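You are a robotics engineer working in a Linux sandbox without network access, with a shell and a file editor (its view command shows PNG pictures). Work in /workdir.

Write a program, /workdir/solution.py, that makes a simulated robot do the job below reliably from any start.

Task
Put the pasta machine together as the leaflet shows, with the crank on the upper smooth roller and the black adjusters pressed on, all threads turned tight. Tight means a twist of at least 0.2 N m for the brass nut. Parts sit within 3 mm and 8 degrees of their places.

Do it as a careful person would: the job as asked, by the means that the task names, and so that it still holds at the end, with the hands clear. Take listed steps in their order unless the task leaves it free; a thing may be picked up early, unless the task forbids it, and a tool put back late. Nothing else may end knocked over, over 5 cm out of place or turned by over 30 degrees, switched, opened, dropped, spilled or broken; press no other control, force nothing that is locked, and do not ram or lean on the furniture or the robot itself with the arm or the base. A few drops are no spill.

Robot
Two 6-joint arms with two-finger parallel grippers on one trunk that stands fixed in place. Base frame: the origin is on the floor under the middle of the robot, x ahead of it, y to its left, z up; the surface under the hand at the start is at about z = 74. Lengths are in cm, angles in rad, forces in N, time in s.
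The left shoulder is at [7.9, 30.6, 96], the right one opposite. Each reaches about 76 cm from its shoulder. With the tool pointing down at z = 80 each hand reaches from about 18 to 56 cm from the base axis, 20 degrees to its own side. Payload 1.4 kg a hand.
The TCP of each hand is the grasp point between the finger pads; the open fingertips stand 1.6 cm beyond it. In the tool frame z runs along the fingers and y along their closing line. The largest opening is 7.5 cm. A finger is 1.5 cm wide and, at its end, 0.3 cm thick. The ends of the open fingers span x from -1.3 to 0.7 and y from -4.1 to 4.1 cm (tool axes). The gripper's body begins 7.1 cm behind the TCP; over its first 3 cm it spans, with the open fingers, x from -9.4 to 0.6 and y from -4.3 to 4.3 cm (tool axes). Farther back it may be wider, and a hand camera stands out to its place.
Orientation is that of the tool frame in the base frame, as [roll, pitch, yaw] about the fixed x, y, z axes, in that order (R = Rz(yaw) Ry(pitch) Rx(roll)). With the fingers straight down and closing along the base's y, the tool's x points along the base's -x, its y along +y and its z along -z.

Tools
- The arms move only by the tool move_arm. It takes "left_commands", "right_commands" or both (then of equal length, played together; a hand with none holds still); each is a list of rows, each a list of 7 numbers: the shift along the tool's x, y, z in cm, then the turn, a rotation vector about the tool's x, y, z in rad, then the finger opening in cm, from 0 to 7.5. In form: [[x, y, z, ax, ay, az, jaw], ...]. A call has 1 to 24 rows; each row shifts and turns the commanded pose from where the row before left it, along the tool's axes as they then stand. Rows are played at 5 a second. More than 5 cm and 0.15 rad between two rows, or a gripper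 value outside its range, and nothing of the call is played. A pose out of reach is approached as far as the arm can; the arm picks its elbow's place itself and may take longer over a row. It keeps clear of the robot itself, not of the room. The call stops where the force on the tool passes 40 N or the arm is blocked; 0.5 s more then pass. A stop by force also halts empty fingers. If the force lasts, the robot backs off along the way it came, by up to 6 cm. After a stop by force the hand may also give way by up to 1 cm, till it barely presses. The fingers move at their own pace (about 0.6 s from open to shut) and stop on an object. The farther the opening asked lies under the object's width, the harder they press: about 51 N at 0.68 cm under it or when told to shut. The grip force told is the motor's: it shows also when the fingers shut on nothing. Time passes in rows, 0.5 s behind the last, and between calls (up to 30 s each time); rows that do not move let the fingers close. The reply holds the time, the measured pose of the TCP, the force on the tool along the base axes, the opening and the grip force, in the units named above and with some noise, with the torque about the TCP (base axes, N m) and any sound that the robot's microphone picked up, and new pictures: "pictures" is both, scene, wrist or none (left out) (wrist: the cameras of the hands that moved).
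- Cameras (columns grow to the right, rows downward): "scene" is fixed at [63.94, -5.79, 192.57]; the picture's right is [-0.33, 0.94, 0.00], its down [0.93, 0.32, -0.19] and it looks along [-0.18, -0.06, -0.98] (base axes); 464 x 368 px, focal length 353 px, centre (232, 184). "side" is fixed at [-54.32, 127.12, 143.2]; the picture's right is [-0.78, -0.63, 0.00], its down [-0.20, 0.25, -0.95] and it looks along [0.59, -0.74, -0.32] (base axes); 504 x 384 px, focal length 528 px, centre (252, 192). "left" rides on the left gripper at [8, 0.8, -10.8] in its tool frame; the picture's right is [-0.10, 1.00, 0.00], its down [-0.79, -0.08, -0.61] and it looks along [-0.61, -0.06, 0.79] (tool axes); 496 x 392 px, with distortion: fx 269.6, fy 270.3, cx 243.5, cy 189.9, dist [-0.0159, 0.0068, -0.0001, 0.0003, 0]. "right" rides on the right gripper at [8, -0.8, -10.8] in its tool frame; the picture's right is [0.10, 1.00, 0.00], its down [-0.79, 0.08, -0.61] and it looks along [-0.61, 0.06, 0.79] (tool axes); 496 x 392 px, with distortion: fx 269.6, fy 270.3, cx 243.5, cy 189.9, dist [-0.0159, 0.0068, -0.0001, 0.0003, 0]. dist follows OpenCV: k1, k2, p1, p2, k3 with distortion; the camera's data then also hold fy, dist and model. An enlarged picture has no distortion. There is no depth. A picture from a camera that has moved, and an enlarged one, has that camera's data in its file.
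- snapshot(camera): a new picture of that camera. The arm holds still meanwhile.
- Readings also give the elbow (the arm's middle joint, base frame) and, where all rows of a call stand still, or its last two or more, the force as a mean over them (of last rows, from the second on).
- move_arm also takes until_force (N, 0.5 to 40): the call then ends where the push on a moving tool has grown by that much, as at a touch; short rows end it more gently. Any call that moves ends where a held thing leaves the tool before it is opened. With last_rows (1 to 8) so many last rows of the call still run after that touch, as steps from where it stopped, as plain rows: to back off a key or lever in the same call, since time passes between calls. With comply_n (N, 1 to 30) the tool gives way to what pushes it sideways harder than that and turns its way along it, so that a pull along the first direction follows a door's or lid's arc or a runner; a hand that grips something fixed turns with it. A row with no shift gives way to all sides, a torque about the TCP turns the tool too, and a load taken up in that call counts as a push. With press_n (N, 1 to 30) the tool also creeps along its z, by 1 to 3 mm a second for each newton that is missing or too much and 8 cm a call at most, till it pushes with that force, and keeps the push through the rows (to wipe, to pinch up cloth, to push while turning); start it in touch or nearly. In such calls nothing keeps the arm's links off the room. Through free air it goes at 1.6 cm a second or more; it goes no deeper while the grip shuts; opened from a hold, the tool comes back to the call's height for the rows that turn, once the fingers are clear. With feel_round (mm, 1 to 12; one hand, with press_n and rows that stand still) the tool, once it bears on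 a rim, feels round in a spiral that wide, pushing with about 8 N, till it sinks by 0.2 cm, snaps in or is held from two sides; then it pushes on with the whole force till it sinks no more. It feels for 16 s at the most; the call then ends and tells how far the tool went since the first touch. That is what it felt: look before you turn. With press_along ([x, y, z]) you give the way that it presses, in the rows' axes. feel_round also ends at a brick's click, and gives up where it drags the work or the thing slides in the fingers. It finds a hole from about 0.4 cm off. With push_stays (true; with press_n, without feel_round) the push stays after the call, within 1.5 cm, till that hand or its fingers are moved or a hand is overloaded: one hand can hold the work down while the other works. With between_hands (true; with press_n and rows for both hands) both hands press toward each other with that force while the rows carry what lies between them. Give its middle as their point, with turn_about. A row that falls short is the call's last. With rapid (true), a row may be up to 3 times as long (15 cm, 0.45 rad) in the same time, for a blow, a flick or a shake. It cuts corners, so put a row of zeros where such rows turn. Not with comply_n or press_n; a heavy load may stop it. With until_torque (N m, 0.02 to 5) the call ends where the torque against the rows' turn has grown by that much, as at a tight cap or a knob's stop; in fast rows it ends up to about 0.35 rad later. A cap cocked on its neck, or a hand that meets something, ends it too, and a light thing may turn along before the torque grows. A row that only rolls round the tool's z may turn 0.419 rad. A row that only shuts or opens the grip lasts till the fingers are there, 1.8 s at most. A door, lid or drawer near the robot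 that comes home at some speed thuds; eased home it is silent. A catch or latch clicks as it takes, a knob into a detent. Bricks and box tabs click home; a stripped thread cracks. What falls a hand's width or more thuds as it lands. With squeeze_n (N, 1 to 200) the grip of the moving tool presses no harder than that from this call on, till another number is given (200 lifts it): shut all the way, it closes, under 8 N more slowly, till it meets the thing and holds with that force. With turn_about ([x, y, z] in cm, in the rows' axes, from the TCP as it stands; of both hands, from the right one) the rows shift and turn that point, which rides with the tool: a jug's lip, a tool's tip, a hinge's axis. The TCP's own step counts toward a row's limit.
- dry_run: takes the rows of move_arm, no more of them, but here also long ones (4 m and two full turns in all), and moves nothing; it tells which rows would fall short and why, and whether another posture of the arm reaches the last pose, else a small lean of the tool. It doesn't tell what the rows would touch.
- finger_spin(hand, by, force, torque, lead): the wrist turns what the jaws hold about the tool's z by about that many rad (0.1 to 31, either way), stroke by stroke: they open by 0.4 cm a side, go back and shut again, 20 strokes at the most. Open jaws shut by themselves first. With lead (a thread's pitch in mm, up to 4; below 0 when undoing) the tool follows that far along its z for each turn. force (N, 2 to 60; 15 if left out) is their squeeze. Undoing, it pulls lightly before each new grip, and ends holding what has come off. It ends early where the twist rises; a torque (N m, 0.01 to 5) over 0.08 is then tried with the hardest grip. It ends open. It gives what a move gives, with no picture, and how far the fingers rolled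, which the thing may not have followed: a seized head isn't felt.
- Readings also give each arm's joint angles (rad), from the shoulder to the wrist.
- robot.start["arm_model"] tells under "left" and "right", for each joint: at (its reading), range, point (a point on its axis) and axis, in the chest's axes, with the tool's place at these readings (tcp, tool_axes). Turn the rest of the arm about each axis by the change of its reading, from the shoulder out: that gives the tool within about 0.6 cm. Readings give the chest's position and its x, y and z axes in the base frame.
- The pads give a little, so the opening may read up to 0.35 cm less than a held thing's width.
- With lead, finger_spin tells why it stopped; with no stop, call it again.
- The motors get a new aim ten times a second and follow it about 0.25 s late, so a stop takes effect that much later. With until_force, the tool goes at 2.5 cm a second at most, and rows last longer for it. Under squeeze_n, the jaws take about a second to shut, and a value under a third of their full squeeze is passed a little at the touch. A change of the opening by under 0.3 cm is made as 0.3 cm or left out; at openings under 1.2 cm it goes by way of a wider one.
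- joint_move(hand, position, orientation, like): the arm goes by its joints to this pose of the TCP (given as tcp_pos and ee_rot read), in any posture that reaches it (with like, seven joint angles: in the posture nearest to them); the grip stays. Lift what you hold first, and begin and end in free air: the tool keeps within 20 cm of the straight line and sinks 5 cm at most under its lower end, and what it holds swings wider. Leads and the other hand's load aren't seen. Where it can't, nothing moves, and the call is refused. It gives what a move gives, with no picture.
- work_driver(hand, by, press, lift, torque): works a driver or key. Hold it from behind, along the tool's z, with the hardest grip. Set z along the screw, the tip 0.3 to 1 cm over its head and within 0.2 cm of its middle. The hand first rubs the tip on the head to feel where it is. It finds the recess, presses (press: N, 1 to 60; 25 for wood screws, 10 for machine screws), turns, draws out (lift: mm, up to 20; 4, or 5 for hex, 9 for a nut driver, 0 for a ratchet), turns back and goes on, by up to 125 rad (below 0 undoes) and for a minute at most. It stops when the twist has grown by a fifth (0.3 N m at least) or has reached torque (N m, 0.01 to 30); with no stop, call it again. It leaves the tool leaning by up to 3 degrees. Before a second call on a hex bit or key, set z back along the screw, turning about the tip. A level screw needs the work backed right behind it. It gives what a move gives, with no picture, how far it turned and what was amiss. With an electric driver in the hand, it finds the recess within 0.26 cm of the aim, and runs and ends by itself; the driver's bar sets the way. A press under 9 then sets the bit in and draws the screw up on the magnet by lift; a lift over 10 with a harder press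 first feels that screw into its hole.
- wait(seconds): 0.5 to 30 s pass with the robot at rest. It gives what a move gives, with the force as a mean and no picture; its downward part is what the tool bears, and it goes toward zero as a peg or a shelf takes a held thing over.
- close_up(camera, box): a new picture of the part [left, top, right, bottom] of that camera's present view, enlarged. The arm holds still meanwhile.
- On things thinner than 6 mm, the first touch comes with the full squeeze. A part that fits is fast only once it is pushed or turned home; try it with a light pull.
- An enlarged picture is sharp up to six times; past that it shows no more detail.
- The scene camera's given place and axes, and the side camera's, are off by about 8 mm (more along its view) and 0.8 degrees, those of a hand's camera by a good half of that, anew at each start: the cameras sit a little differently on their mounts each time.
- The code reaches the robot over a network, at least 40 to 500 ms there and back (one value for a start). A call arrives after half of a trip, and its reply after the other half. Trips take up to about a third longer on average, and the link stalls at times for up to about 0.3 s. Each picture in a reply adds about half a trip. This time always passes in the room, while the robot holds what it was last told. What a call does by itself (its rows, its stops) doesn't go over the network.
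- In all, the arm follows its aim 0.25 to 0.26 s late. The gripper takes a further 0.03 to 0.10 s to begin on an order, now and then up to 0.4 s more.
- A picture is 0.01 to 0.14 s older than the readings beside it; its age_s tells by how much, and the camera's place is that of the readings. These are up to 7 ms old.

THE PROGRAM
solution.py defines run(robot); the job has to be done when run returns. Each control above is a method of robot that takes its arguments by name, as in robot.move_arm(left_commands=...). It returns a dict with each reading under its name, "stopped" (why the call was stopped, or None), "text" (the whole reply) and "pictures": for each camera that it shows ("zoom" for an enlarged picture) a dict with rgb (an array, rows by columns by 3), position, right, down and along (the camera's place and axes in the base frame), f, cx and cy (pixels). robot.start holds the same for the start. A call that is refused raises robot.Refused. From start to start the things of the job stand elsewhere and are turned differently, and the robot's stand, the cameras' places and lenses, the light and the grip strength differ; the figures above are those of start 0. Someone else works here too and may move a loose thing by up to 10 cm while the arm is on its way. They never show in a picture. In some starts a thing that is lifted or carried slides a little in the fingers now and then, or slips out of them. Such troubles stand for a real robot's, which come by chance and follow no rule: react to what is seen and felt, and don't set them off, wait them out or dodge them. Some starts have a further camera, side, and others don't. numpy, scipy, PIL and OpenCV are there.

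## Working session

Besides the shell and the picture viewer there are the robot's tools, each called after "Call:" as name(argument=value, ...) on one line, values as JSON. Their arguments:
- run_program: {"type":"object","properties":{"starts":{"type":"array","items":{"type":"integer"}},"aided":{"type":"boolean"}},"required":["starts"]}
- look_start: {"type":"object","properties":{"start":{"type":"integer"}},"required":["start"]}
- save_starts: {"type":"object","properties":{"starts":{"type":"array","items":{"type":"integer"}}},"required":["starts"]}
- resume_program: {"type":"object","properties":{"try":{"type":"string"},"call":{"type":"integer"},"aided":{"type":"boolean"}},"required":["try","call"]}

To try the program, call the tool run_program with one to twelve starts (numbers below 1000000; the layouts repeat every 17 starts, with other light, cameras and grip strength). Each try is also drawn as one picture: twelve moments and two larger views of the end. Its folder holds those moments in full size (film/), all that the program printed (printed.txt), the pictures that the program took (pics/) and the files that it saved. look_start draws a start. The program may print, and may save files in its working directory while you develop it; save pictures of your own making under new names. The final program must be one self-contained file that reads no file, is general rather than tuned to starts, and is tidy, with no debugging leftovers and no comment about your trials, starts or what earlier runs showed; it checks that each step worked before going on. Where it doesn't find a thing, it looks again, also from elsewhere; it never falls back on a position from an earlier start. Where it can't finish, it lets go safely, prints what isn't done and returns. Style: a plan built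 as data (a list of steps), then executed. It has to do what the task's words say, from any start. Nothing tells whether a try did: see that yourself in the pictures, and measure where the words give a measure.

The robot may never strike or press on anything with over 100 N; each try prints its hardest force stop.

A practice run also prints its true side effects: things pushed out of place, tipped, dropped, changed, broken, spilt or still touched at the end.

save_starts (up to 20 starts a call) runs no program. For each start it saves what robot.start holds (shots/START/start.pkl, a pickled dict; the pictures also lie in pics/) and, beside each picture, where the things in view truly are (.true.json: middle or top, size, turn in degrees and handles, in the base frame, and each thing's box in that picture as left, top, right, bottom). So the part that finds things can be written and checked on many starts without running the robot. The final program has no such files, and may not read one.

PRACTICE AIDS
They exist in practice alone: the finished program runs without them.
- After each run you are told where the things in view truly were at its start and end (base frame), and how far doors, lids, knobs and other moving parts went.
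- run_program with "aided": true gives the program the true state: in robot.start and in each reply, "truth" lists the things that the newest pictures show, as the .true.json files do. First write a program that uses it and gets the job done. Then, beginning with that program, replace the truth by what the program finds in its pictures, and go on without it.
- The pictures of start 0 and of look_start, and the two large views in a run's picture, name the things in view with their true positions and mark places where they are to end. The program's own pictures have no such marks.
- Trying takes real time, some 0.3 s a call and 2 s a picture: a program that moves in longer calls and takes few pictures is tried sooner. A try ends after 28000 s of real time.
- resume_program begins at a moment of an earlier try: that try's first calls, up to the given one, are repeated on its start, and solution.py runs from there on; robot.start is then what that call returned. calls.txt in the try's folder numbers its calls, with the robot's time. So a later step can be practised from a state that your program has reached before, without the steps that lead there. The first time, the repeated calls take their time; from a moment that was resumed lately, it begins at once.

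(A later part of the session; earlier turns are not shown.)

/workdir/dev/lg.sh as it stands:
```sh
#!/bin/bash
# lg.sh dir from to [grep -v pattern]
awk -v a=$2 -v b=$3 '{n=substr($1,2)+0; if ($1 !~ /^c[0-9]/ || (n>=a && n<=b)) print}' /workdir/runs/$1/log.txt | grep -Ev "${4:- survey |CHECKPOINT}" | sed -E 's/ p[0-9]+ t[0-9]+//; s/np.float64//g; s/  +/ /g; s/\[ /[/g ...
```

```bash
cd /workdir; cat src/m_handle.py; sed -n 1,110p src/m_seat.py
```

```text
# ---------------------------------------------------------------- picking up and putting down

def look_at_held(world, arm, grasps=None, freedom=1.0, view=None):
    """Finds how the held thing sits in the fingers, searching more widely if it has slid."""
    view = view or world.close_up(arm, apply(arm.tool @ arm.grasp, arm.held.shape.corners), 1.5)
    poses, fits = [arm.tool @ grasp for grasp in grasps or [arm.grasp]], []
    for scale in (freedom, 3.0):
        cov = spread(scale * np.array([0.25, 0.1, 0.25]), scale * np.array([2.0, 4.0, 2.0]), arm.tool)
        fits.append(world.sight_held(arm, view, poses, cov, arm.tool[:3, 3]))
        if fits[0].support > 0.62:
            break
    best = fits[-1] if fits[-1].support > fits[0].support + 0.06 else fits[0]
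    if best.support > 0.35:
        arm.hold = inv(view.T) @ best.T
    return best.support


def confirm_thing(world, arm, thing):
    """Places a loose thing anew by a hand's camera, or else strikes it out."""
    if not world.sight_thing(arm, thing):
        world.forget(thing)
        world.refuted.append((thing.kind, thing.sighted_at))
        raise Trouble(f"the {thing.kind.name} is not where it was")


def arm_beside(world, point):
    """The arm on whose side a point lies, with the other one out of its way."""
    return use(world, min(world.arms.values(), key=lambda arm: np.linalg.norm(arm.kin.root - point)))


def search_closely(world, kind):
    """Looks for a missing part with the hands' cameras: in and round the machine, where one fell, and then all over the table."""
    patch = np.array([(x, y, 1.0) for x in np.linspace(-7, 7, 6) for y in np.linspace(-7, 7, 6)])
    places = [apply(world.machine, (x, 0, 1.2)) for x in (0, 0, -13, 13)] + world.drops.get(kind, [])[-1:]
    for place in places + [(x, y, world.level) for y in (-40, -20, 0, 20, 40) for x in (38, 58)]:
        points = patch + place
        if world.on_table(points.mean(0)):
            arm = arm_beside(world, points.mean(0))
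            look_from_elsewhere(world, arm, points[world.obstacles().distance(points) > 0.3])
            if world.scan(arm, kind, points.mean(0)):
                return


def close_fingers(arm, width):
    jaws = [width + 0.25, width - 0.2, 0.0, 0.0] if width > 1.2 else [0.0, 0.0]
    arm.jaw = 0.0
    arm.play([[0, 0, 0, 0, 0, 0, min(jaw, WIDEST)] for jaw in jaws])


def pick(world, arm, thing, T, grip):
    """Takes a loose thing; gives False, with the hand still empty, if another grip is due.

    A grip that comes to nothing stays on the list of letdowns, which makes it dearer from then on."""
    kind, planned = thing.kind, T @ grip.T
    world.letdowns.append((arm, planned))
    try:
        travel(world, arm, planned @ shift(z=-STAND_OFF), grip.width + grip.slack, rest=2)
    except NoWay:
        return False
    confirm_thing(world, arm, thing)
    T = kind.twin_nearest(thing.T, T)
    tool = T @ grip.T
    distance, angle = gap(tool, planned)
    room = clearance(world, arm, tool, grip.width + grip.slack, world.obstacles([thing]))[0]
    trace("pick", arm.hand, kind.name, "off %.2f %.1f room %.2f margin %.2f" % (distance, angle / DEG, room, arm.kin.margin(tool)[0]))
    if distance > 1.5 or angle > 12 * DEG:
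        world.letdowns.pop()
        return False
    if arm.kin.margin(tool)[0] < 0 or room < -0.1:
        return False
    arm.reach(tool @ shift(z=-2.2), 0.25)
    arm.reach(tool, 0.2, tries=2)
    slip = inv(arm.tool) @ tool
    slip = pose(slip[:3, 3] * (1, 0, 1), rot(rotvec(slip) * EY))
    close_fingers(arm, grip.width)
    if arm.width < max(0.25, 0.6 * grip.width - 0.2) or arm.width > grip.width + 1.2:
        let_go(world, arm, grip.width + grip.slack + 0.5)
        raise Trouble(f"the fingers missed the {kind.name}")
    world.letdowns.pop()
    grasps = [slip @ inv(grip.settled), slip @ inv(grip.T)]
    arm.held, arm.hold, arm.load, arm.gripped = thing, inv(arm.mount) @ grasps[0], kind.weight, grip
    arm.glide(moved(arm.tool, (0, 0, 2.8)), 0.9, rest=2)
    check_hold(world, arm)
    if look_at_held(world, arm, grasps[:1 + grip.poor]) < 0.4:
        trace("POOR VIEW OF HELD")
    return True


class Slipped(Trouble):
    """A part has left the fingers."""


def lose(world, arm):
    """Notes that the held thing has fallen; gives its name."""
    thing, arm.held, arm.load = arm.held, None, 0.0
    trace("LOST", thing.kind.name, apply(arm.tool @ arm.grasp, thing.shape.centre))
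    world.forget(thing)
    world.fallen.add(thing.kind)
    world.drops.setdefault(thing.kind, []).append((*arm.tool[:2, 3], world.level))
    return thing.kind.name


def check_hold(world, arm):
    if arm.held and arm.width < 0.25:
        raise Slipped(f"the {lose(world, arm)} slipped out of the fingers")


def let_go(world, arm, opening):
    """Takes the strain off the arm, opens the fingers and draws them straight back."""
    arm.relax()
    arm.held, arm.load = None, 0.0
    arm.grip(opening)
    arm.glide(arm.tool @ shift(z=-STAND_OFF), 1.2, free=False)


def put_down(world, arm, T):
    """Stands the held thing on the table, at T or a twin of it."""
    thing = arm.held
    tools = T @ thing.kind.twins @ inv(arm.grasp)
    room = np.minimum(arm.kin.margin(tools), 0.3) - 0.1 * np.arccos(-tools[:, 2, 2].clip(-1, 1))
    tool = thing.kind.twin_nearest(T, T) @ inv(arm.grasp) if arm.kin.margin(T @ inv(arm.grasp))[0] > 0.02 else tools[room.argmax()]
    travel(world, arm, moved(tool, (0, 0, 2.5)))
    check_hold(world, arm)
    look_at_held(world, arm, freedom=0.5)
    tool = thing.kind.twin_nearest(T, tool @ arm.grasp) @ inv(arm.grasp)
    arm.glide(moved(tool, (0, 0, 0.5)), 1.0)
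    arm.load = 0.0
    arm.glide(moved(tool, (0, 0, -0.45)), 0.35, free=False, rest=2)
    landed = arm.tool @ arm.grasp
    trace("put", thing.kind.name, landed[:3, 3] - T[:3, 3])
    thing.T, thing.cov = moved(landed, (0, 0, world.level - apply(landed, thing.shape.corners)[:, 2].min())), spread((0.2, 0.2, 0.1), 2)
    thing.fell, thing.score = False, 1.0
    let_go(world, arm, arm.width + max(1.0, arm.gripped.slack))


def put_away(world, arm):
    """Stands the held thing on any free spot, or else back where it was taken from."""
    for spared in (world.reserved(), ()):
        T = handiest(free_spots(world, arm.held, spared, holder=arm), world.obstacles())
        if T is not None:
            break
    put_down(world, use(world, arm), arm.held.T if T is None else T)


def use(world, arm):
    """Gets the other arm out of the way."""
    park(world, arm.partner)
    return arm


def set_aside(world, thing, spared=()):
    """Moves a loose part to a free spot within easy reach, after any that are in the way."""
    thing.shifts += 1
    for _ in range(6):
        chain = plan_move(world, thing, None, spared)
        if chain is None:
            make_room(world, [thing])
            continue
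        start, column, spot = chain[0]
        arm, T, grip = start.choice(column)
        if pick(world, use(world, arm), thing, T, grip):
            return put_down(world, arm, spot.choice(column)[1])
    raise Trouble(f"no grip works for the {thing.kind.name}")


def make_room(world, things):
    """Takes away a part that keeps the hands from one of these; a doubtful one is first looked at from close by."""
    for thing in things:
        if not thing.examined and (thing.fell or thing.score < 0.75):
            thing.examined, arm = True, arm_beside(world, thing.centre)
            look_from_elsewhere(world, arm, apply(thing.T, thing.shape.outline), [thing])
            return confirm_thing(world, arm, thing)
        blocker = blocker_of(world, thing)
        if blocker:
            return set_aside(world, blocker, [thing.centre + [(x, y, 0) for x in (-16, 8) for y in (-12, 12)]])
    raise Trouble(f"no hand can get at the {things[0].kind.name}")
# ---------------------------------------------------------------- seating a part in the machine

class Seat:
    """Where a part belongs in the machine's frame, and the straight way in.

    gates are the heights over the seat at which the part can catch (at the first also by ledge lower), rest is the
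    height to which it sinks by itself, shy is an offset that keeps it off its neighbours till the last gate,
    push lists the forces that send it home, and rolls are the turns about the way in with which it is put on.
    A watched seat takes only such grips as let the hand's camera see the machine."""

    def __init__(self, name, kind, T, gates, out=EZ, ledge=0.0, rest=0.0, shy=(0, 0, 0), most_lean=math.pi, push=(), rolls=(0.0,), watched=True):
        self.name, self.kind, self.T, self.gates, self.out, self.ledge, self.watched = name, kind, T, gates, out, ledge, watched
        self.rest, self.shy, self.most_lean, self.push = rest, np.array(shy, float), most_lean, push
        self.entries = [T @ turn(out, roll) for roll in rolls]

    def stations(self, world, thing, holder=None):
        way = world.machine[:3, :3] @ self.out * (self.gates[0] + HOVER)
        most_lean = self.most_lean + 8 * DEG * bool(holder)
        return [Station(world, thing, world.machine @ T, way, True, self.watched, most_lean, holder) for T in self.entries]


HOVER = 1.2
PROBES = [math.sqrt(max(0, k - 2)) * np.array([math.cos(2.4 * k), math.sin(2.4 * k)]) for k in range(32)]


def fetch(world, seat):
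    """Gets a part for this seat into a hand that can seat it, regripping on the table if need be."""
    for arm in world.arms.values():
        if arm.held:
            look_at_held(world, arm)
            T = handiest(seat.stations(world, arm.held, arm), world.obstacles()) if arm.held.kind is seat.kind else None
            if T is not None:
                return use(world, arm), T
            put_away(world, arm)
    for look in (look_over_table, lambda world: search_closely(world, seat.kind)):
        if not any(t.score > 0.6 for t in world.loose(seat.kind)):
            look(world)
    for thing in in_the_way(world, world.machine, [t for t in world.loose() if t.fell and t.score > 0.6]):
        set_aside(world, thing)
    for _ in range(10):
        things, options = sorted(world.loose(seat.kind), key=lambda t: t.score < 0.6), []
        if not things:
            raise Trouble(f"no {seat.kind.name} is in sight")
        for thing in things:
            chain = plan_move(world, thing, seat.stations(world, thing))
            if chain:
                price = len(chain) + chain[0][0].best[chain[0][1]] / 8 + 3 * (thing.score < 0.6)
                options.append((price, len(options), thing, chain))
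                if price < 2:
                    break
        if not options:
            make_room(world, things)
            continue
        _, _, thing, chain = min(options)
        start, column, station = chain[0]
        arm, T, grip = start.choice(column)
        if pick(world, use(world, arm), thing, T, grip):
            if station.final:
                return arm, station.choice(column)[1]
            put_down(world, arm, station.choice(column)[1])
    raise Trouble(f"no grip works for the {seat.kind.name}")


class Seating:
    """A held part on its way into a seat."""

    def __init__(self, world, arm, seat, T):
        self.world, self.arm, self.seat, self.thing = world, arm, seat, arm.held
        wanted = inv(world.machine) @ T
        self.T = min((seat.kind.twin_nearest(entry, wanted) for entry in seat.entries), key=lambda entry: gap(entry, wanted)[1])
        self.hold, self.width = arm.hold, arm.width
        self.across = np.array([axis for axis in np.eye(3) if not axis @ seat.out])
        self.target, self.bias = np.zeros(3), np.zeros(3)

    def tool(self, height, aside=(0, 0, 0), twist=0.0):
        """The tool's pose with the part at this height over its seat."""
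        T = nudge(self.T, np.concatenate([height * self.seat.out + aside, twist * self.seat.out]))
        return self.world.machine @ T @ inv(self.arm.grasp)

    @property
    def place(self):
        """The offset of the part's tip from its seat, in the machine's axes."""
        return (inv(self.world.machine) @ self.arm.tool @ self.arm.grasp)[:3, 3] - self.T[:3, 3]

    @property
    def height(self):
        return self.place @ self.seat.out

    @property
    def aside(self):
        return self.place - self.height * self.seat.out

    @property
    def tilt(self):
        return rotvec(inv(self.world.machine) @ self.arm.tool @ self.arm.grasp @ inv(self.T))

    def picture(self):
        """A picture of the part and its seat, already used to place the machine."""
        world, arm = self.world, self.arm
        around = apply(world.machine, self.T[:3, 3] + np.array([(x, y, z) for x in (-4, 4) for y in (-6, 6) for z in (-3, 2)]))
        view = world.close_up(arm, np.vstack([apply(arm.tool @ arm.grasp, arm.held.shape.corners), around]), 1.0)
        if not world.sight_machine(arm, view):
            seen = world.shows_machine(arm, arm.tool[None])[0] and look_at_machine(world, arm) or look_at_machine(world, None)
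            if self.seat.watched and not seen:
                raise Trouble("the machine is not where it was")
            view.T = arm.camera
        return view

    def fit_part(self, view, offset, along, sideways):
        """Fits the part near this offset from its seat, with given doubts along its way in and across it."""
```

```bash
cd /workdir; grep -nE "STEP|TROUBLE|LOST|thing |rivals|POOR" runs/047_start86/log.txt | sed -E 's/np.float64//g' | cut -c1-200 | head -90
```

```text
1:c0 p0 t0 STEP find the parts
16:c16 p12 t8 STEP learn the errors of the arms
31:c46 p24 t99 STEP bring the base within reach
33:c49 p25 t108 rivals [((0.53), (0.41), 0.0, 0)]
34:c49 p25 t108 thing crank score 0.69 [-0.2   0.16 -0.05] turn 0.6 [41.04  4.19 75.02]
39:c67 p28 t149 rivals [((0.96), (1.0), 0.0, 0)]
40:c67 p28 t149 thing slide block score 0.96 [-0.13 -0.14  0.11] turn 0.6 [44.13 12.19 75.11]
45:c83 p31 t182 rivals [((0.96), (1.0), 0.0, 0)]
46:c83 p31 t182 thing slide block score 0.96 [-0.21 -0.06  0.04] turn 0.7 [39.91 21.04 75.03]
51:c98 p34 t217 rivals [((0.97), (1.0), 0.0, 0)]
52:c98 p34 t217 thing slide block score 0.97 [-0.32  0.12  0.02] turn 0.2 [44.84 -6.06 75.06]
57:c114 p37 t249 rivals [((0.82), (0.89), 0.0, 0)]
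58:c114 p37 t249 thing adjuster score 0.86 [-0.21 -0.04  0.05] turn 6.5 [32.18 -3.01 75.3 ]
86:c173 p57 t368 STEP gather the far parts
88:c173 p57 t368 STEP fit the side frame at the crank end
89:c176 p58 t378 rivals [((0.79), (0.92), 0.0, 0)]
90:c176 p58 t378 thing side frame score 0.81 [ 0.18 -0.24 -0.45] turn 0.3 [ 54.58 -20.85  79.38]
106:c195 p61 t416 STEP fit the side frame at the guard end
107:c198 p62 t421 rivals [((0.86), (0.85), 0.0, 0)]
108:c198 p62 t421 thing side frame score 0.92 [ 0.42 -0.22 -0.27] turn 1.1 [ 54.75 -13.83  79.57]
150:c239 p73 t494 STEP fit the lower smooth roller
151:c243 p74 t506 rivals [((0.92), (0.89), 0.0, 0)]
152:c243 p74 t506 thing smooth roller score 0.96 [-0.17  0.03  0.65] turn 0.8 [38.91 46.71 76.85]
169:c261 p78 t540 STEP fit the lower ribbed roller
170:c264 p79 t550 rivals [((0.76), (0.77), 0.0, 0)]
171:c264 p79 t550 thing ribbed roller score 0.84 [-0.42 -0.57  0.85] turn 2.0 [32.25 47.42 77.08]
176:c282 p82 t590 rivals [((0.87), (0.87), 0.0, 0)]
177:c282 p82 t590 thing ribbed roller score 0.91 [-0.1  -0.09 -0.01] turn 0.5 [54.36 25.26 75.35]
190:c301 p85 t629 STEP fit the upper smooth roller
191:c304 p86 t637 rivals [((0.81), (1.0), 0.0, 0)]
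192:c304 p86 t637 thing smooth roller score 0.81 [-0.04  0.54 -0.31] turn 0.8 [58.18 50.73 75.68]
212:c327 p90 t685 STEP fit the upper ribbed roller
213:c330 p91 t695 rivals [((0.63), (0.75), 0.0, 0)]
214:c330 p91 t695 thing ribbed roller score 0.70 [-0.2   0.61  0.3 ] turn 176.2 [45.29 46.04 76.34]
216:c332 p92 t699 rivals [((0.66), (0.75), 0.0, 0)]
217:c332 p92 t699 thing ribbed roller score 0.74 [ 0.18  0.46 -0.1 ] turn 1.5 [45.47 46.49 76.24]
229:c348 p95 t733 STEP fit the rear slide block at the guard end
230:c352 p96 t744 rivals [((0.93), (1.0), 0.0, 0)]
231:c352 p96 t744 thing slide block score 0.93 [-0.45  0.05 -0.22] turn 0.6 [ 42.38 -25.45  74.79]
233:c356 p97 t756 rivals [((0.85), (1.0), 0.0, 0)]
234:c356 p97 t756 thing slide block score 0.85 [ 0.6  -0.36  0.8 ] turn 0.6 [ 42.98 -25.81  75.59]
236:c358 p98 t764 rivals [((0.95), (1.0), 0.0, 0)]
237:c358 p98 t764 thing slide block score 0.95 [-0.08 -0.11  0.15] turn 1.1 [30.11 14.42 75.19]
240:c366 p98 t778 TROUBLE the fingers missed the slide block 
254:c383 p110 t788 STEP fit the rear slide block at the guard end
255:c386 p111 t810 rivals [((0.97), (1.0), 0.0, 0)]
256:c386 p111 t810 thing slide block score 0.97 [-0.17  0.12  0.07] turn 0.7 [43.79 30.27 75.09]
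267:c400 p114 t837 STEP fit the rear slide block at the crank end
268:c403 p115 t845 rivals [((0.96), (1.0), 0.0, 0)]
269:c403 p115 t845 thing slide block score 0.96 [-0.49  0.07 -0.15] turn 0.8 [ 42.3  -25.42  74.88]
281:c420 p118 t875 STEP fit the front slide block at the guard end
283:c426 p119 t889 rivals [((0.66), (1.0), 0.0, 0)]
284:c426 p119 t889 thing slide block score 0.66 [-0.07  0.31  0.04] turn 4.1 [30.1  14.8  75.05]
301:c445 p124 t922 STEP fit the front slide block at the crank end
302:c448 p125 t934 rivals [((0.95), (1.0), 0.0, 0)]
303:c448 p125 t934 thing slide block score 0.95 [-0.11 -0.02  0.12] turn 1.0 [38.07 30.01 75.14]
314:c464 p128 t965 STEP fit the top bar at the guard end
315:c467 p129 t974 rivals [((0.81), (0.97), (0.33), 0)]
316:c467 p129 t974 thing top bar score 0.56 [-2.1  -0.66 -0.6 ] turn 1.6 [62.87 -6.78 75.25]
319:c470 p130 t979 rivals [((0.66), (0.87), 0.0, 0)]
320:c470 p130 t979 thing top bar score 0.70 [0.26 0.08 0.05] turn 0.7 [63.13 -6.7  75.3 ]
453:c564 p146 t1191 TROUBLE the top bar at the guard end does not go in 
454:c565 p146 t1192 STEP fit the top bar at the guard end
582:c653 p161 t1390 TROUBLE the top bar at the guard end does not go in 
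604:c689 p178 t1459 STEP fit the top bar at the guard end
605:c692 p179 t1467 rivals [((0.88), (0.99), (0.03), 0)]
606:c692 p179 t1467 thing top bar score 0.67 [-0.66 -0.36 -0.63] turn 0.9 [64.39 -6.43 75.21]
609:c694 p180 t1470 rivals [((0.77), (0.83), 0.0, 0)]
610:c694 p180 t1470 thing top bar score 0.82 [ 0.1   0.07 -0.15] turn 0.6 [64.49 -6.36 75.07]
749:c793 p196 t1690 TROUBLE the top bar at the guard end does not go in 
773:c829 p213 t1757 STEP fit the top bar at the guard end
774:c832 p214 t1770 rivals [((0.88), (0.94), 0.0, 0)]
775:c832 p214 t1770 thing top bar score 0.90 [-0.08 -0.18  1.22] turn 4.5 [ 33.81 -12.93  76.95]
816:c866 p221 t1835 STEP fit the top bar at the crank end
817:c870 p222 t1845 rivals [((0.89), (0.97), 0.0, 0)]
818:c870 p222 t1845 thing top bar score 0.90 [ 0.08 -0.17 -0.84] turn 0.9 [65.35 -6.12 74.96]
869:c907 p231 t1918 STEP fit the brass nut at the guard end
870:c910 p232 t1933 rivals [((0.82), (1.0), (0.05), 0)]
871:c910 p232 t1933 thing brass nut score 0.53 [-1.73 -0.37 -0.02] turn 0.1 [ 59.56 -28.44  74.9 ]
873:c912 p233 t1946 rivals [((0.55), (1.0), 0.0, 0), ((0.77), (1.0), 0.0, 0), ((0.35), (1.0), 0.0, 1), ((0.28), (0.75), 0.0, 1), ((0.42), (1.0), 0.0, 2)]
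874:c912 p233 t1946 thing brass nut score 0.77 [ 0.8   0.11 -0.19] turn 0.3 [ 60.36 -28.33  74.71]
879:c929 p236 t1988 rivals [((0.89), (1.0), 0.0, 0)]
880:c929 p236 t1988 thing brass nut score 0.89 [0.46 0.33 0.07] turn 0.8 [41.69 27.99 75.  ]
898:c950 p240 t2027 STEP tighten the brass nut at the guard end
945:c1071 p260 t2282 STEP fit the brass nut at the crank end
946:c1075 p261 t2292 rivals [((0.9), (1.0), 0.0, 0)]
947:c1075 p261 t2292 thing brass nut score 0.90 [-0.3   0.04 -0.05] turn 0.0 [ 34.23 -26.57  74.86]
966:c1095 p265 t2330 STEP tighten the brass nut at the crank end
1018:c1219 p285 t2584 STEP fit the gear guard
1019:c1223 p286 t2595 rivals [((0.4), (0.2), 0.0, 0), ((0.4), (0.2), 0.0, 0), ((0.35), (0.27), 0.0, 0), ((0.16), (0.33), 0.0, 1), ((0.26), (0.36), 0.0, 1), ((0.34), (0.62), 0.0, 2), ((0.44), (0.5), 0.
```

```bash
cd /workdir; sed -n 110,370p src/m_seat.py
```

```text
        """Fits the part near this offset from its seat, with given doubts along its way in and across it."""
        world, arm = self.world, self.arm
        T = arm.tool @ arm.grasp
        T = pose(apply(world.machine, self.T[:3, 3] + offset), T[:3, :3])
        cov = spread(np.where(self.seat.out, along, sideways), 1.5, world.machine)
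        return world.sight_held(arm, view, [T], cov, T[:3, 3])

    def look_in_touch(self, gate):
        """A part that rests on a gate is at a known height; seen from above, that tells its distance from the camera."""
        view, ray = self.picture(), self.sight
        slope = ray @ self.seat.out
        body = self.fit_part(view, self.place, 0.15, 0.15)
        if abs(slope) > 0.3:
            resting = self.fit_part(view, self.place + ray * (gate - self.height) / slope, 0.05 + 0.01 * self.seat.kind.shape.radius, 0.2)
            body = resting if resting.support > body.support - 0.05 else body
        if body.support > 0.45:
            self.arm.hold = inv(view.T) @ body.T
        trace("  in touch", self.place, self.tilt / DEG)

    def move(self, heights, aside, twist=0.0, step=0.6, **options):
        path, start = [], self.arm.tool
        for height in np.atleast_1d(heights):
            path += self.arm.line(self.tool(height, aside, twist), step, start)
            start = self.tool(height, aside, twist)
        done = self.arm.follow(path, **{"free": False, **options})
        check_hold(self.world, self.arm)
        trace("  move", np.array(heights), aside, "%.1f" % (twist / DEG), "->", self.place, self.tilt / DEG, self.arm.reply[self.arm.hand + "_wrist_force"])
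        return done

    def approach(self):
        travel(self.world, self.arm, self.tool(self.seat.gates[0] + HOVER, self.seat.shy), rest=2)
        check_hold(self.world, self.arm)
        look_at_held(self.world, self.arm, freedom=0.5, view=self.picture())
        tools = np.array([self.tool(self.seat.rest), self.tool(self.seat.gates[0])])
        room = clearance(self.world, self.arm, tools, self.arm.width, self.world.obstacles())
        trace("approach room", room, self.arm.kin.margin(tools), self.place, self.tilt / DEG)
        if room.min() < -0.25 or self.arm.kin.margin(tools).min() < -0.01:
            raise Trouble(f"{self.seat.name} has shifted too far in the fingers")
        if np.linalg.norm(self.aside - self.seat.shy) > 0.6 or np.linalg.norm(self.tilt) > 5 * DEG:
            self.move(self.seat.gates[0] + HOVER, self.seat.shy, free=True, rest=2)
            look_at_held(self.world, self.arm, freedom=0.5, view=self.picture())
        self.hold, self.arm.heard = self.arm.hold, ""

    @property
    def is_beside(self):
        return np.linalg.norm(self.aside) > 0.8

    def foot(self, gate):
        """The lowest height at which the part can catch on a gate."""
        return gate - self.seat.ledge * (gate == self.seat.gates[0])

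    def is_past(self, gate):
        floor = max(g for g in (*self.seat.gates, self.seat.rest) if g < gate)
        return self.height < self.foot(gate) - min(0.55 * (gate - floor), 0.7) and not self.is_beside

    @property
    def sight(self):
        """The camera's line of sight to the part, in the machine's axes."""
        return unit(self.T[:3, 3] + self.place - apply(inv(self.world.machine), self.arm.camera[:3, 3]))

    def probe(self, count):
        """A place on a spiral round the believed one, drawn out along the camera's line of sight."""
        sight, spot = self.across @ self.sight, PROBES[count] * (0.075 if self.seat.kind.shape.radius > 3 else 0.06)
        return (spot + 0.6 * sight * (spot @ sight)) @ self.across

    def feel_gate(self, gate):
        """Sets the part down off the middle of a gate, so that its height is known well enough to tell a shallow drop."""
        wanted = 0.65 * unit(np.cross(self.seat.out, self.sight))
        for _ in range(3):
            self.move(gate + 0.9, wanted - self.bias, free=True, rest=2)
            self.move([gate + 0.3, gate - 1.0], wanted - self.bias, step=0.45)
            self.bias += 0.65 * (self.aside - wanted)
            if np.linalg.norm(self.aside - wanted) < 0.3:
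                self.look_in_touch(gate)
                break
        self.move(gate + 1.0, self.aside)
        self.move(gate + 1.0, -self.bias, free=True)

    def tap(self, gate, count):
        """Sets the part down lightly on a gate, each time at another place round the believed one."""
        first = gate == self.seat.gates[0]
        on_rod = not first and self.seat.kind in (FRAME, BAR)
        twist = PROBES[count][0] / 90 if on_rod else PROBES[-count][1] / 300 * (count > 4 and self.seat.ledge > 0)
        if count and first:
            self.bias = np.clip(self.bias + 0.65 * (self.aside - self.target), -1.0, 1.0)
        self.target = self.probe(count)
        aside, depth = self.target - self.bias * first, 1.4 + 0.12 * min(count, 12) * on_rod
        if self.is_beside:
            self.move(self.seat.gates[0] + 1.0, self.aside)
        if count:
            self.move(max(gate + (1.0 if first else 0.75), self.height + 0.5), aside, twist, free=first)
        self.sink_to(gate + 0.7, self.seat.shy)
        if first or not self.is_beside:
            self.move([gate + 0.3, self.foot(gate) - depth][int(self.height < gate + 0.3):], aside, twist, 0.45)

    def sink_to(self, height, aside):
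        """Lowers the part along its guides; where it sticks, it is eased back and pushed from another side."""
        stalls = 0
        while self.height > height + 0.6 and not self.is_beside:
            before = self.height
            if stalls == 6:
                raise Trouble(f"{self.seat.name} jams")
            if stalls:
                self.move([before + 0.5, before - 2.5][stalls == 1:], self.aside / 2 + 2 * self.probe(stalls + 1), step=0.5)
            else:
                self.move(max(height, before - 3.5), aside, step=0.9)
            stalls = stalls + 1 if self.height > before - 0.25 else 0

    def insert(self):
        """Takes the part home, or else back out."""
        try:
            self.feed()
        except Trouble:
            if self.arm.held:
                self.withdraw()
            raise

    def feed(self):
        taps = dict.fromkeys(self.seat.gates, 0)
        if self.seat.gates[0] - self.seat.rest < 0.8:
            self.feel_gate(self.seat.gates[0])
        while not self.is_past(self.seat.gates[-1]):
            gate = next(gate for gate in taps if not self.is_past(gate))
            if taps[gate] == len(PROBES):
                raise Trouble(f"{self.seat.name} does not go in")
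            self.tap(gate, taps[gate])
            if not self.is_past(gate) and (taps[gate] < 3 or taps[gate] % 3 == 0):
                nearest = min((gate, self.foot(gate)), key=lambda height: abs(height - self.height))
                self.look_in_touch(nearest if abs(nearest - self.height) < 0.45 else self.height)
            taps[gate] += 1
        self.sink_to(self.seat.rest + 0.3, self.aside / 2)
        self.arm.load = 0.0
        self.move(self.seat.rest - 1.2, self.aside / 2, step=0.45)
        point, way = self.arm.grasp[:3, 3], -self.world.machine[:3, :3] @ self.seat.out
        self.thing.snapped = press(self.arm, self.tool(self.height - 0.2, self.aside / 2), way, point, self.seat.push)

    def withdraw(self):
        self.arm.relax()
        self.arm.load = self.seat.kind.weight
        self.move(max(self.height, self.seat.gates[0] + 2 * HOVER), self.aside, step=0.9)

    def release(self):
        self.thing.seat = self.seat.kind.twin_nearest(self.seat.T, self.T)
        self.world.filled[self.seat] = self.thing
        if self.thing not in self.world.things:
            self.world.things.append(self.thing)
        let_go(self.world, self.arm, self.width + RELEASE + 0.1)

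    def take_again(self, height):
        """Grips the part anew where it has caught on its way in."""
        world, arm, thing = self.world, self.arm, self.thing
        arm.hold, thing.seat = self.hold, moved(thing.seat, height * self.seat.out)
        travel(world, arm, self.tool(height) @ shift(z=-STAND_OFF), self.width + RELEASE + 0.1, rest=2)
        confirm_machine(world, arm)
        arm.reach(self.tool(height), 0.2, tries=2)
        close_fingers(arm, self.width)
        arm.held, thing.seat = world.filled.pop(self.seat), None
        check_hold(world, arm)
        look_at_held(world, arm, freedom=0.5, view=self.picture())


def measure(world, arm, thing, out=EZ, heights=(0.0,)):
    """How far a hand's camera shows a part out of its seat, and how well the picture bears that out."""
    poses = [world.machine @ moved(thing.seat, height * out) for height in heights]
    view = world.close_up(arm, apply(poses[0], thing.shape.corners), 4.0)
    rows = world.calibration.hand_rows(arm.hand, arm.kin, arm.q, arm.torque, view.T)
    camera = Unknown(view.T, world.calibration.expect(rows) + spread(0.1, 0.2))
    others = [Body(shape, P) for shape, P in world.built([thing])] + world.riders(arm, camera)
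    fit([(view, camera)], others + [Body(thing.shape, poses[0], matched=False)], (16, 12, 8, 5, 3, 2))
    cov = spread(np.where(out, 0.3, 0.04), np.where(out * (thing.kind is CRANK), 5.0, 1.0), world.machine)
    body = None
    for T in poses:
        if body is None or body.support < 0.7:
            other = locate(view, thing.shape, T, cov, T[:3, 3], [(b.shape, b.T) for b in others])
            body = other if body is None or other.support > body.support + 0.05 else body
    offset = (inv(world.machine) @ body.T - thing.seat)[:3, 3]
    trace("measure", thing.kind.name, "support %.2f seen %d" % (body.support, body.seen), offset, world.machine[:3, :3].T @ body.where.offset[3:] / DEG)
    snap("measure", view, others + [body])
    return offset @ out, body.support


def height_in(world, arm, seat, heights, first_look=0):
    """How far the part stands out of its seat, seen from here or else from other sides."""
    thing, glimpses = world.filled[seat], 0
    for looks in range(first_look, first_look + 4):
        if looks:
            look_from_elsewhere(world, arm, apply(world.machine @ thing.seat, thing.shape.outline), [thing])
            confirm_machine(world, arm)
        height, support = measure(world, arm, thing, seat.out, heights)
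        glimpses += support > 0.5
        if support > (0.64 if seat.kind.sure > 0.6 else 0.5) or glimpses == 3:
            thing.proven = height < seat.rest + 0.25
            return height
    world.forget(thing)
    raise Trouble(f"{seat.name} is not in its place")


def is_reversed(world, arm, bar):
    """Whether a seated bar has its pin at the wrong end; it is looked at from the side while that is in doubt."""
    lead = bar.pin[0] - bar.pin[1]
    for _ in range(4):
        if abs(lead) > 0.45:
            break
        look_from_elsewhere(world, arm, apply(world.machine @ bar.seat, bar.shape.outline), [bar])
        view = world.close_up(arm, apply(world.machine @ bar.seat, bar.shape.corners), 3.0)
        if world.sight_machine(arm, view) and abs(unit(view.T[:3, 3] - apply(world.machine, bar.seat[:3, 3])) @ world.machine[:3, 1]) < 0.85:
            evidence = pin_evidence(view, world.machine @ bar.seat, world.built([bar]) + [(hand_shape(arm.width), arm.tool)])
            lead += evidence[0] - evidence[1]
            trace("pin at seat", evidence, lead)
    return lead < -0.1


def install(world, seat):
    """Fetches a part, puts it into its seat and looks whether it is home."""
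    heights = (seat.rest, *seat.gates[-2:])
    is_home = lambda height: height < seat.rest + 0.25 or seat.kind in (NUT, ADJUSTER, CRANK)
    if seat in world.filled:
        if not is_home(height_in(world, use(world, nearest_arm(world, seat)), seat, heights, first_look=1)):
            raise Trouble(f"{seat.name} is stuck on its way in")
        return
    arm, T = fetch(world, seat)
    seating = Seating(world, arm, seat, T)
    for attempt in range(3):
        try:
            if not attempt:
                seating.approach()
            seating.insert()
        except Slipped:
            print(f"{seat.name} has left the fingers")
            if np.linalg.norm(seating.aside) > 3:
                raise
        seating.release()
        height = height_in(world, arm, seat, heights)
        if is_home(height) and not (seat.kind is BAR and is_reversed(world, arm, seating.thing)):
            return
        seating.take_again(height)
        if is_home(height):
            seating.withdraw()
            arm.hold, arm.held.pin = arm.hold @ FLIPS[1], np.zeros(4)
            raise Trouble(f"{seat.name} is the wrong way round")
    seating.withdraw()
    raise Trouble(f"{seat.name} does not go home")


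def nearest_arm(world, seat):
    return min(world.arms.values(), key=lambda arm: np.linalg.norm(arm.tool[:3, 3] - apply(world.machine, seat.T[:3, 3])))


ENDS = (("guard", -ROD), ("crank", ROD))
SEATS = ([Seat(f"the side frame at the {end} end", FRAME, shift(x, 0, 1.2), (12.0, 0.62), watched=False) for end, x in ENDS[::-1]]
         + [Seat(f"the {tier} {kind.name}", kind, shift(0, y, z), (11.95 - z,), ledge=0.55)
            for tier, z in (("lower", 5.5), ("upper", 8.1)) for kind, y in ((SMOOTH, 3.5), (RIBBED, -3.5))]
         + [Seat(f"the {side} slide block at the {end} end", BLOCK, shift(x, y, 8.7), (2.1, 1.1))
            for side, y in (("rear", 3.5), ("front", -3.5)) for end, x in ENDS]
         + [Seat(f"the top bar at the {end} end", BAR, shift(x, 0, 10.8), (2.4, 0.6)) for end, x in ENDS]
         + [Seat(f"the brass nut at the {end} end", NUT, shift(x, 0, 11.95), (1.25,), rest=0.67, most_lean=2 * DEG) for end, x in ENDS]
         + [Seat("the gear guard", GUARD, shift(-11.3, 0, 1.2), (10.8, 0.62), shy=(-0.3, 0, 0))]
         + [Seat(f"the adjuster at the {end} end", ADJUSTER, shift(x, 3.5, 12.0), (1.0,), most_lean=2 * DEG, push=(5, 10, 15, 20, 24))
            for end, x in ENDS]
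         + [Seat("the crank", CRANK, shift(9.1, 3.5, 8.1), (2.1,), out=EX, push=(4,), rolls=(QUARTER, -QUARTER))])
```

```bash
cd /workdir; bash dev/lg.sh 047_start86 327 348; grep "survey ribbed" runs/047_start86/log.txt | head -5 | cut -c1-200; ls runs/047_start86/ov | sed -n 1,400p | grep -E "^03[34]"
```

```text
c327 measure smooth roller support .83 seen 121 [0. .02 .19] [0. .07 .08]
c327 STEP fit the upper ribbed roller
c330 rivals [((.63), (.75), .0, 0)]
c330 thing ribbed roller score .70 [-.2 .61 .3] turn 176.2 [45.29 46.04 76.34]
c330 pick left ribbed roller off 1.61 176.2 room -25.04 margin -1.01
c332 rivals [((.66), (.75), .0, 0)]
c332 thing ribbed roller score .74 [.18 .46 -.1] turn 1.5 [45.47 46.49 76.24]
c332 pick left ribbed roller off .52 1.5 room .61 margin .88
c338 held ribbed roller support .77 seen 161 [.08 -.02 -.26] [.06 -.29 -.2] width 2.56
c341 sight left support .66 seen 257 strain .9 [.03 .03 0.] [.05 -.03 .03]
c341 sight left support .70 seen 274 strain .5 [.23 .06 -.03] [.12 -.01 -.55]
c341 held ribbed roller support .71 seen 163 [.01 -.01 -.04] [.03 .02 -.01] width 2.56
c341 approach room [.35 2.95] [.98 .84] [.29 -.41 5.01] [-.21 .02 -.61]
c342 move [4.15 1.9] [0. 0. 0.] .0 -> [-.07 .1 2.05] [.16 .08 .11] [.1, .7, -1.3]
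c343 move .3 [-.03 .05 0.] .0 -> [.03 .11 .48] [-.09 0. -.07] [.0, -.3, -2.5]
c344 move -1.2 [.01 .06 0.] .0 -> [.05 .09 .04] [.11 .12 -.13] [-1.9, 1.9, 12.0]
c348 measure ribbed roller support .73 seen 161 [-0. .01 .07] [0. -.02 .84]
c348 STEP fit the rear slide block at the guard end
c16 p12 t8 survey ribbed roller [([33.8, 48.8, 76.2], -102, np.float64(0.68)), ([46.6, 46.0, 76.1], -103, np.float64(0.68))]
c162 p53 t328 survey ribbed roller [([32.7, 48.1, 76.1], -102, np.float64(0.7)), ([45.6, 45.5, 75.9], -102, np.float64(0.68))]
c383 p110 t788 survey ribbed roller []
c677 p174 t1417 survey ribbed roller []
c817 p209 t1717 survey ribbed roller []
0330_ribbed_roller.jpg
0330_ribbed_roller.pkl
0332_ribbed_roller.jpg
0332_ribbed_roller.pkl
0338_held.jpg
0338_held.pkl
0341_held.jpg
0341_held.pkl
0341_machine.jpg
0341_machine.pkl
0348_measure.jpg
0348_measure.pkl
```

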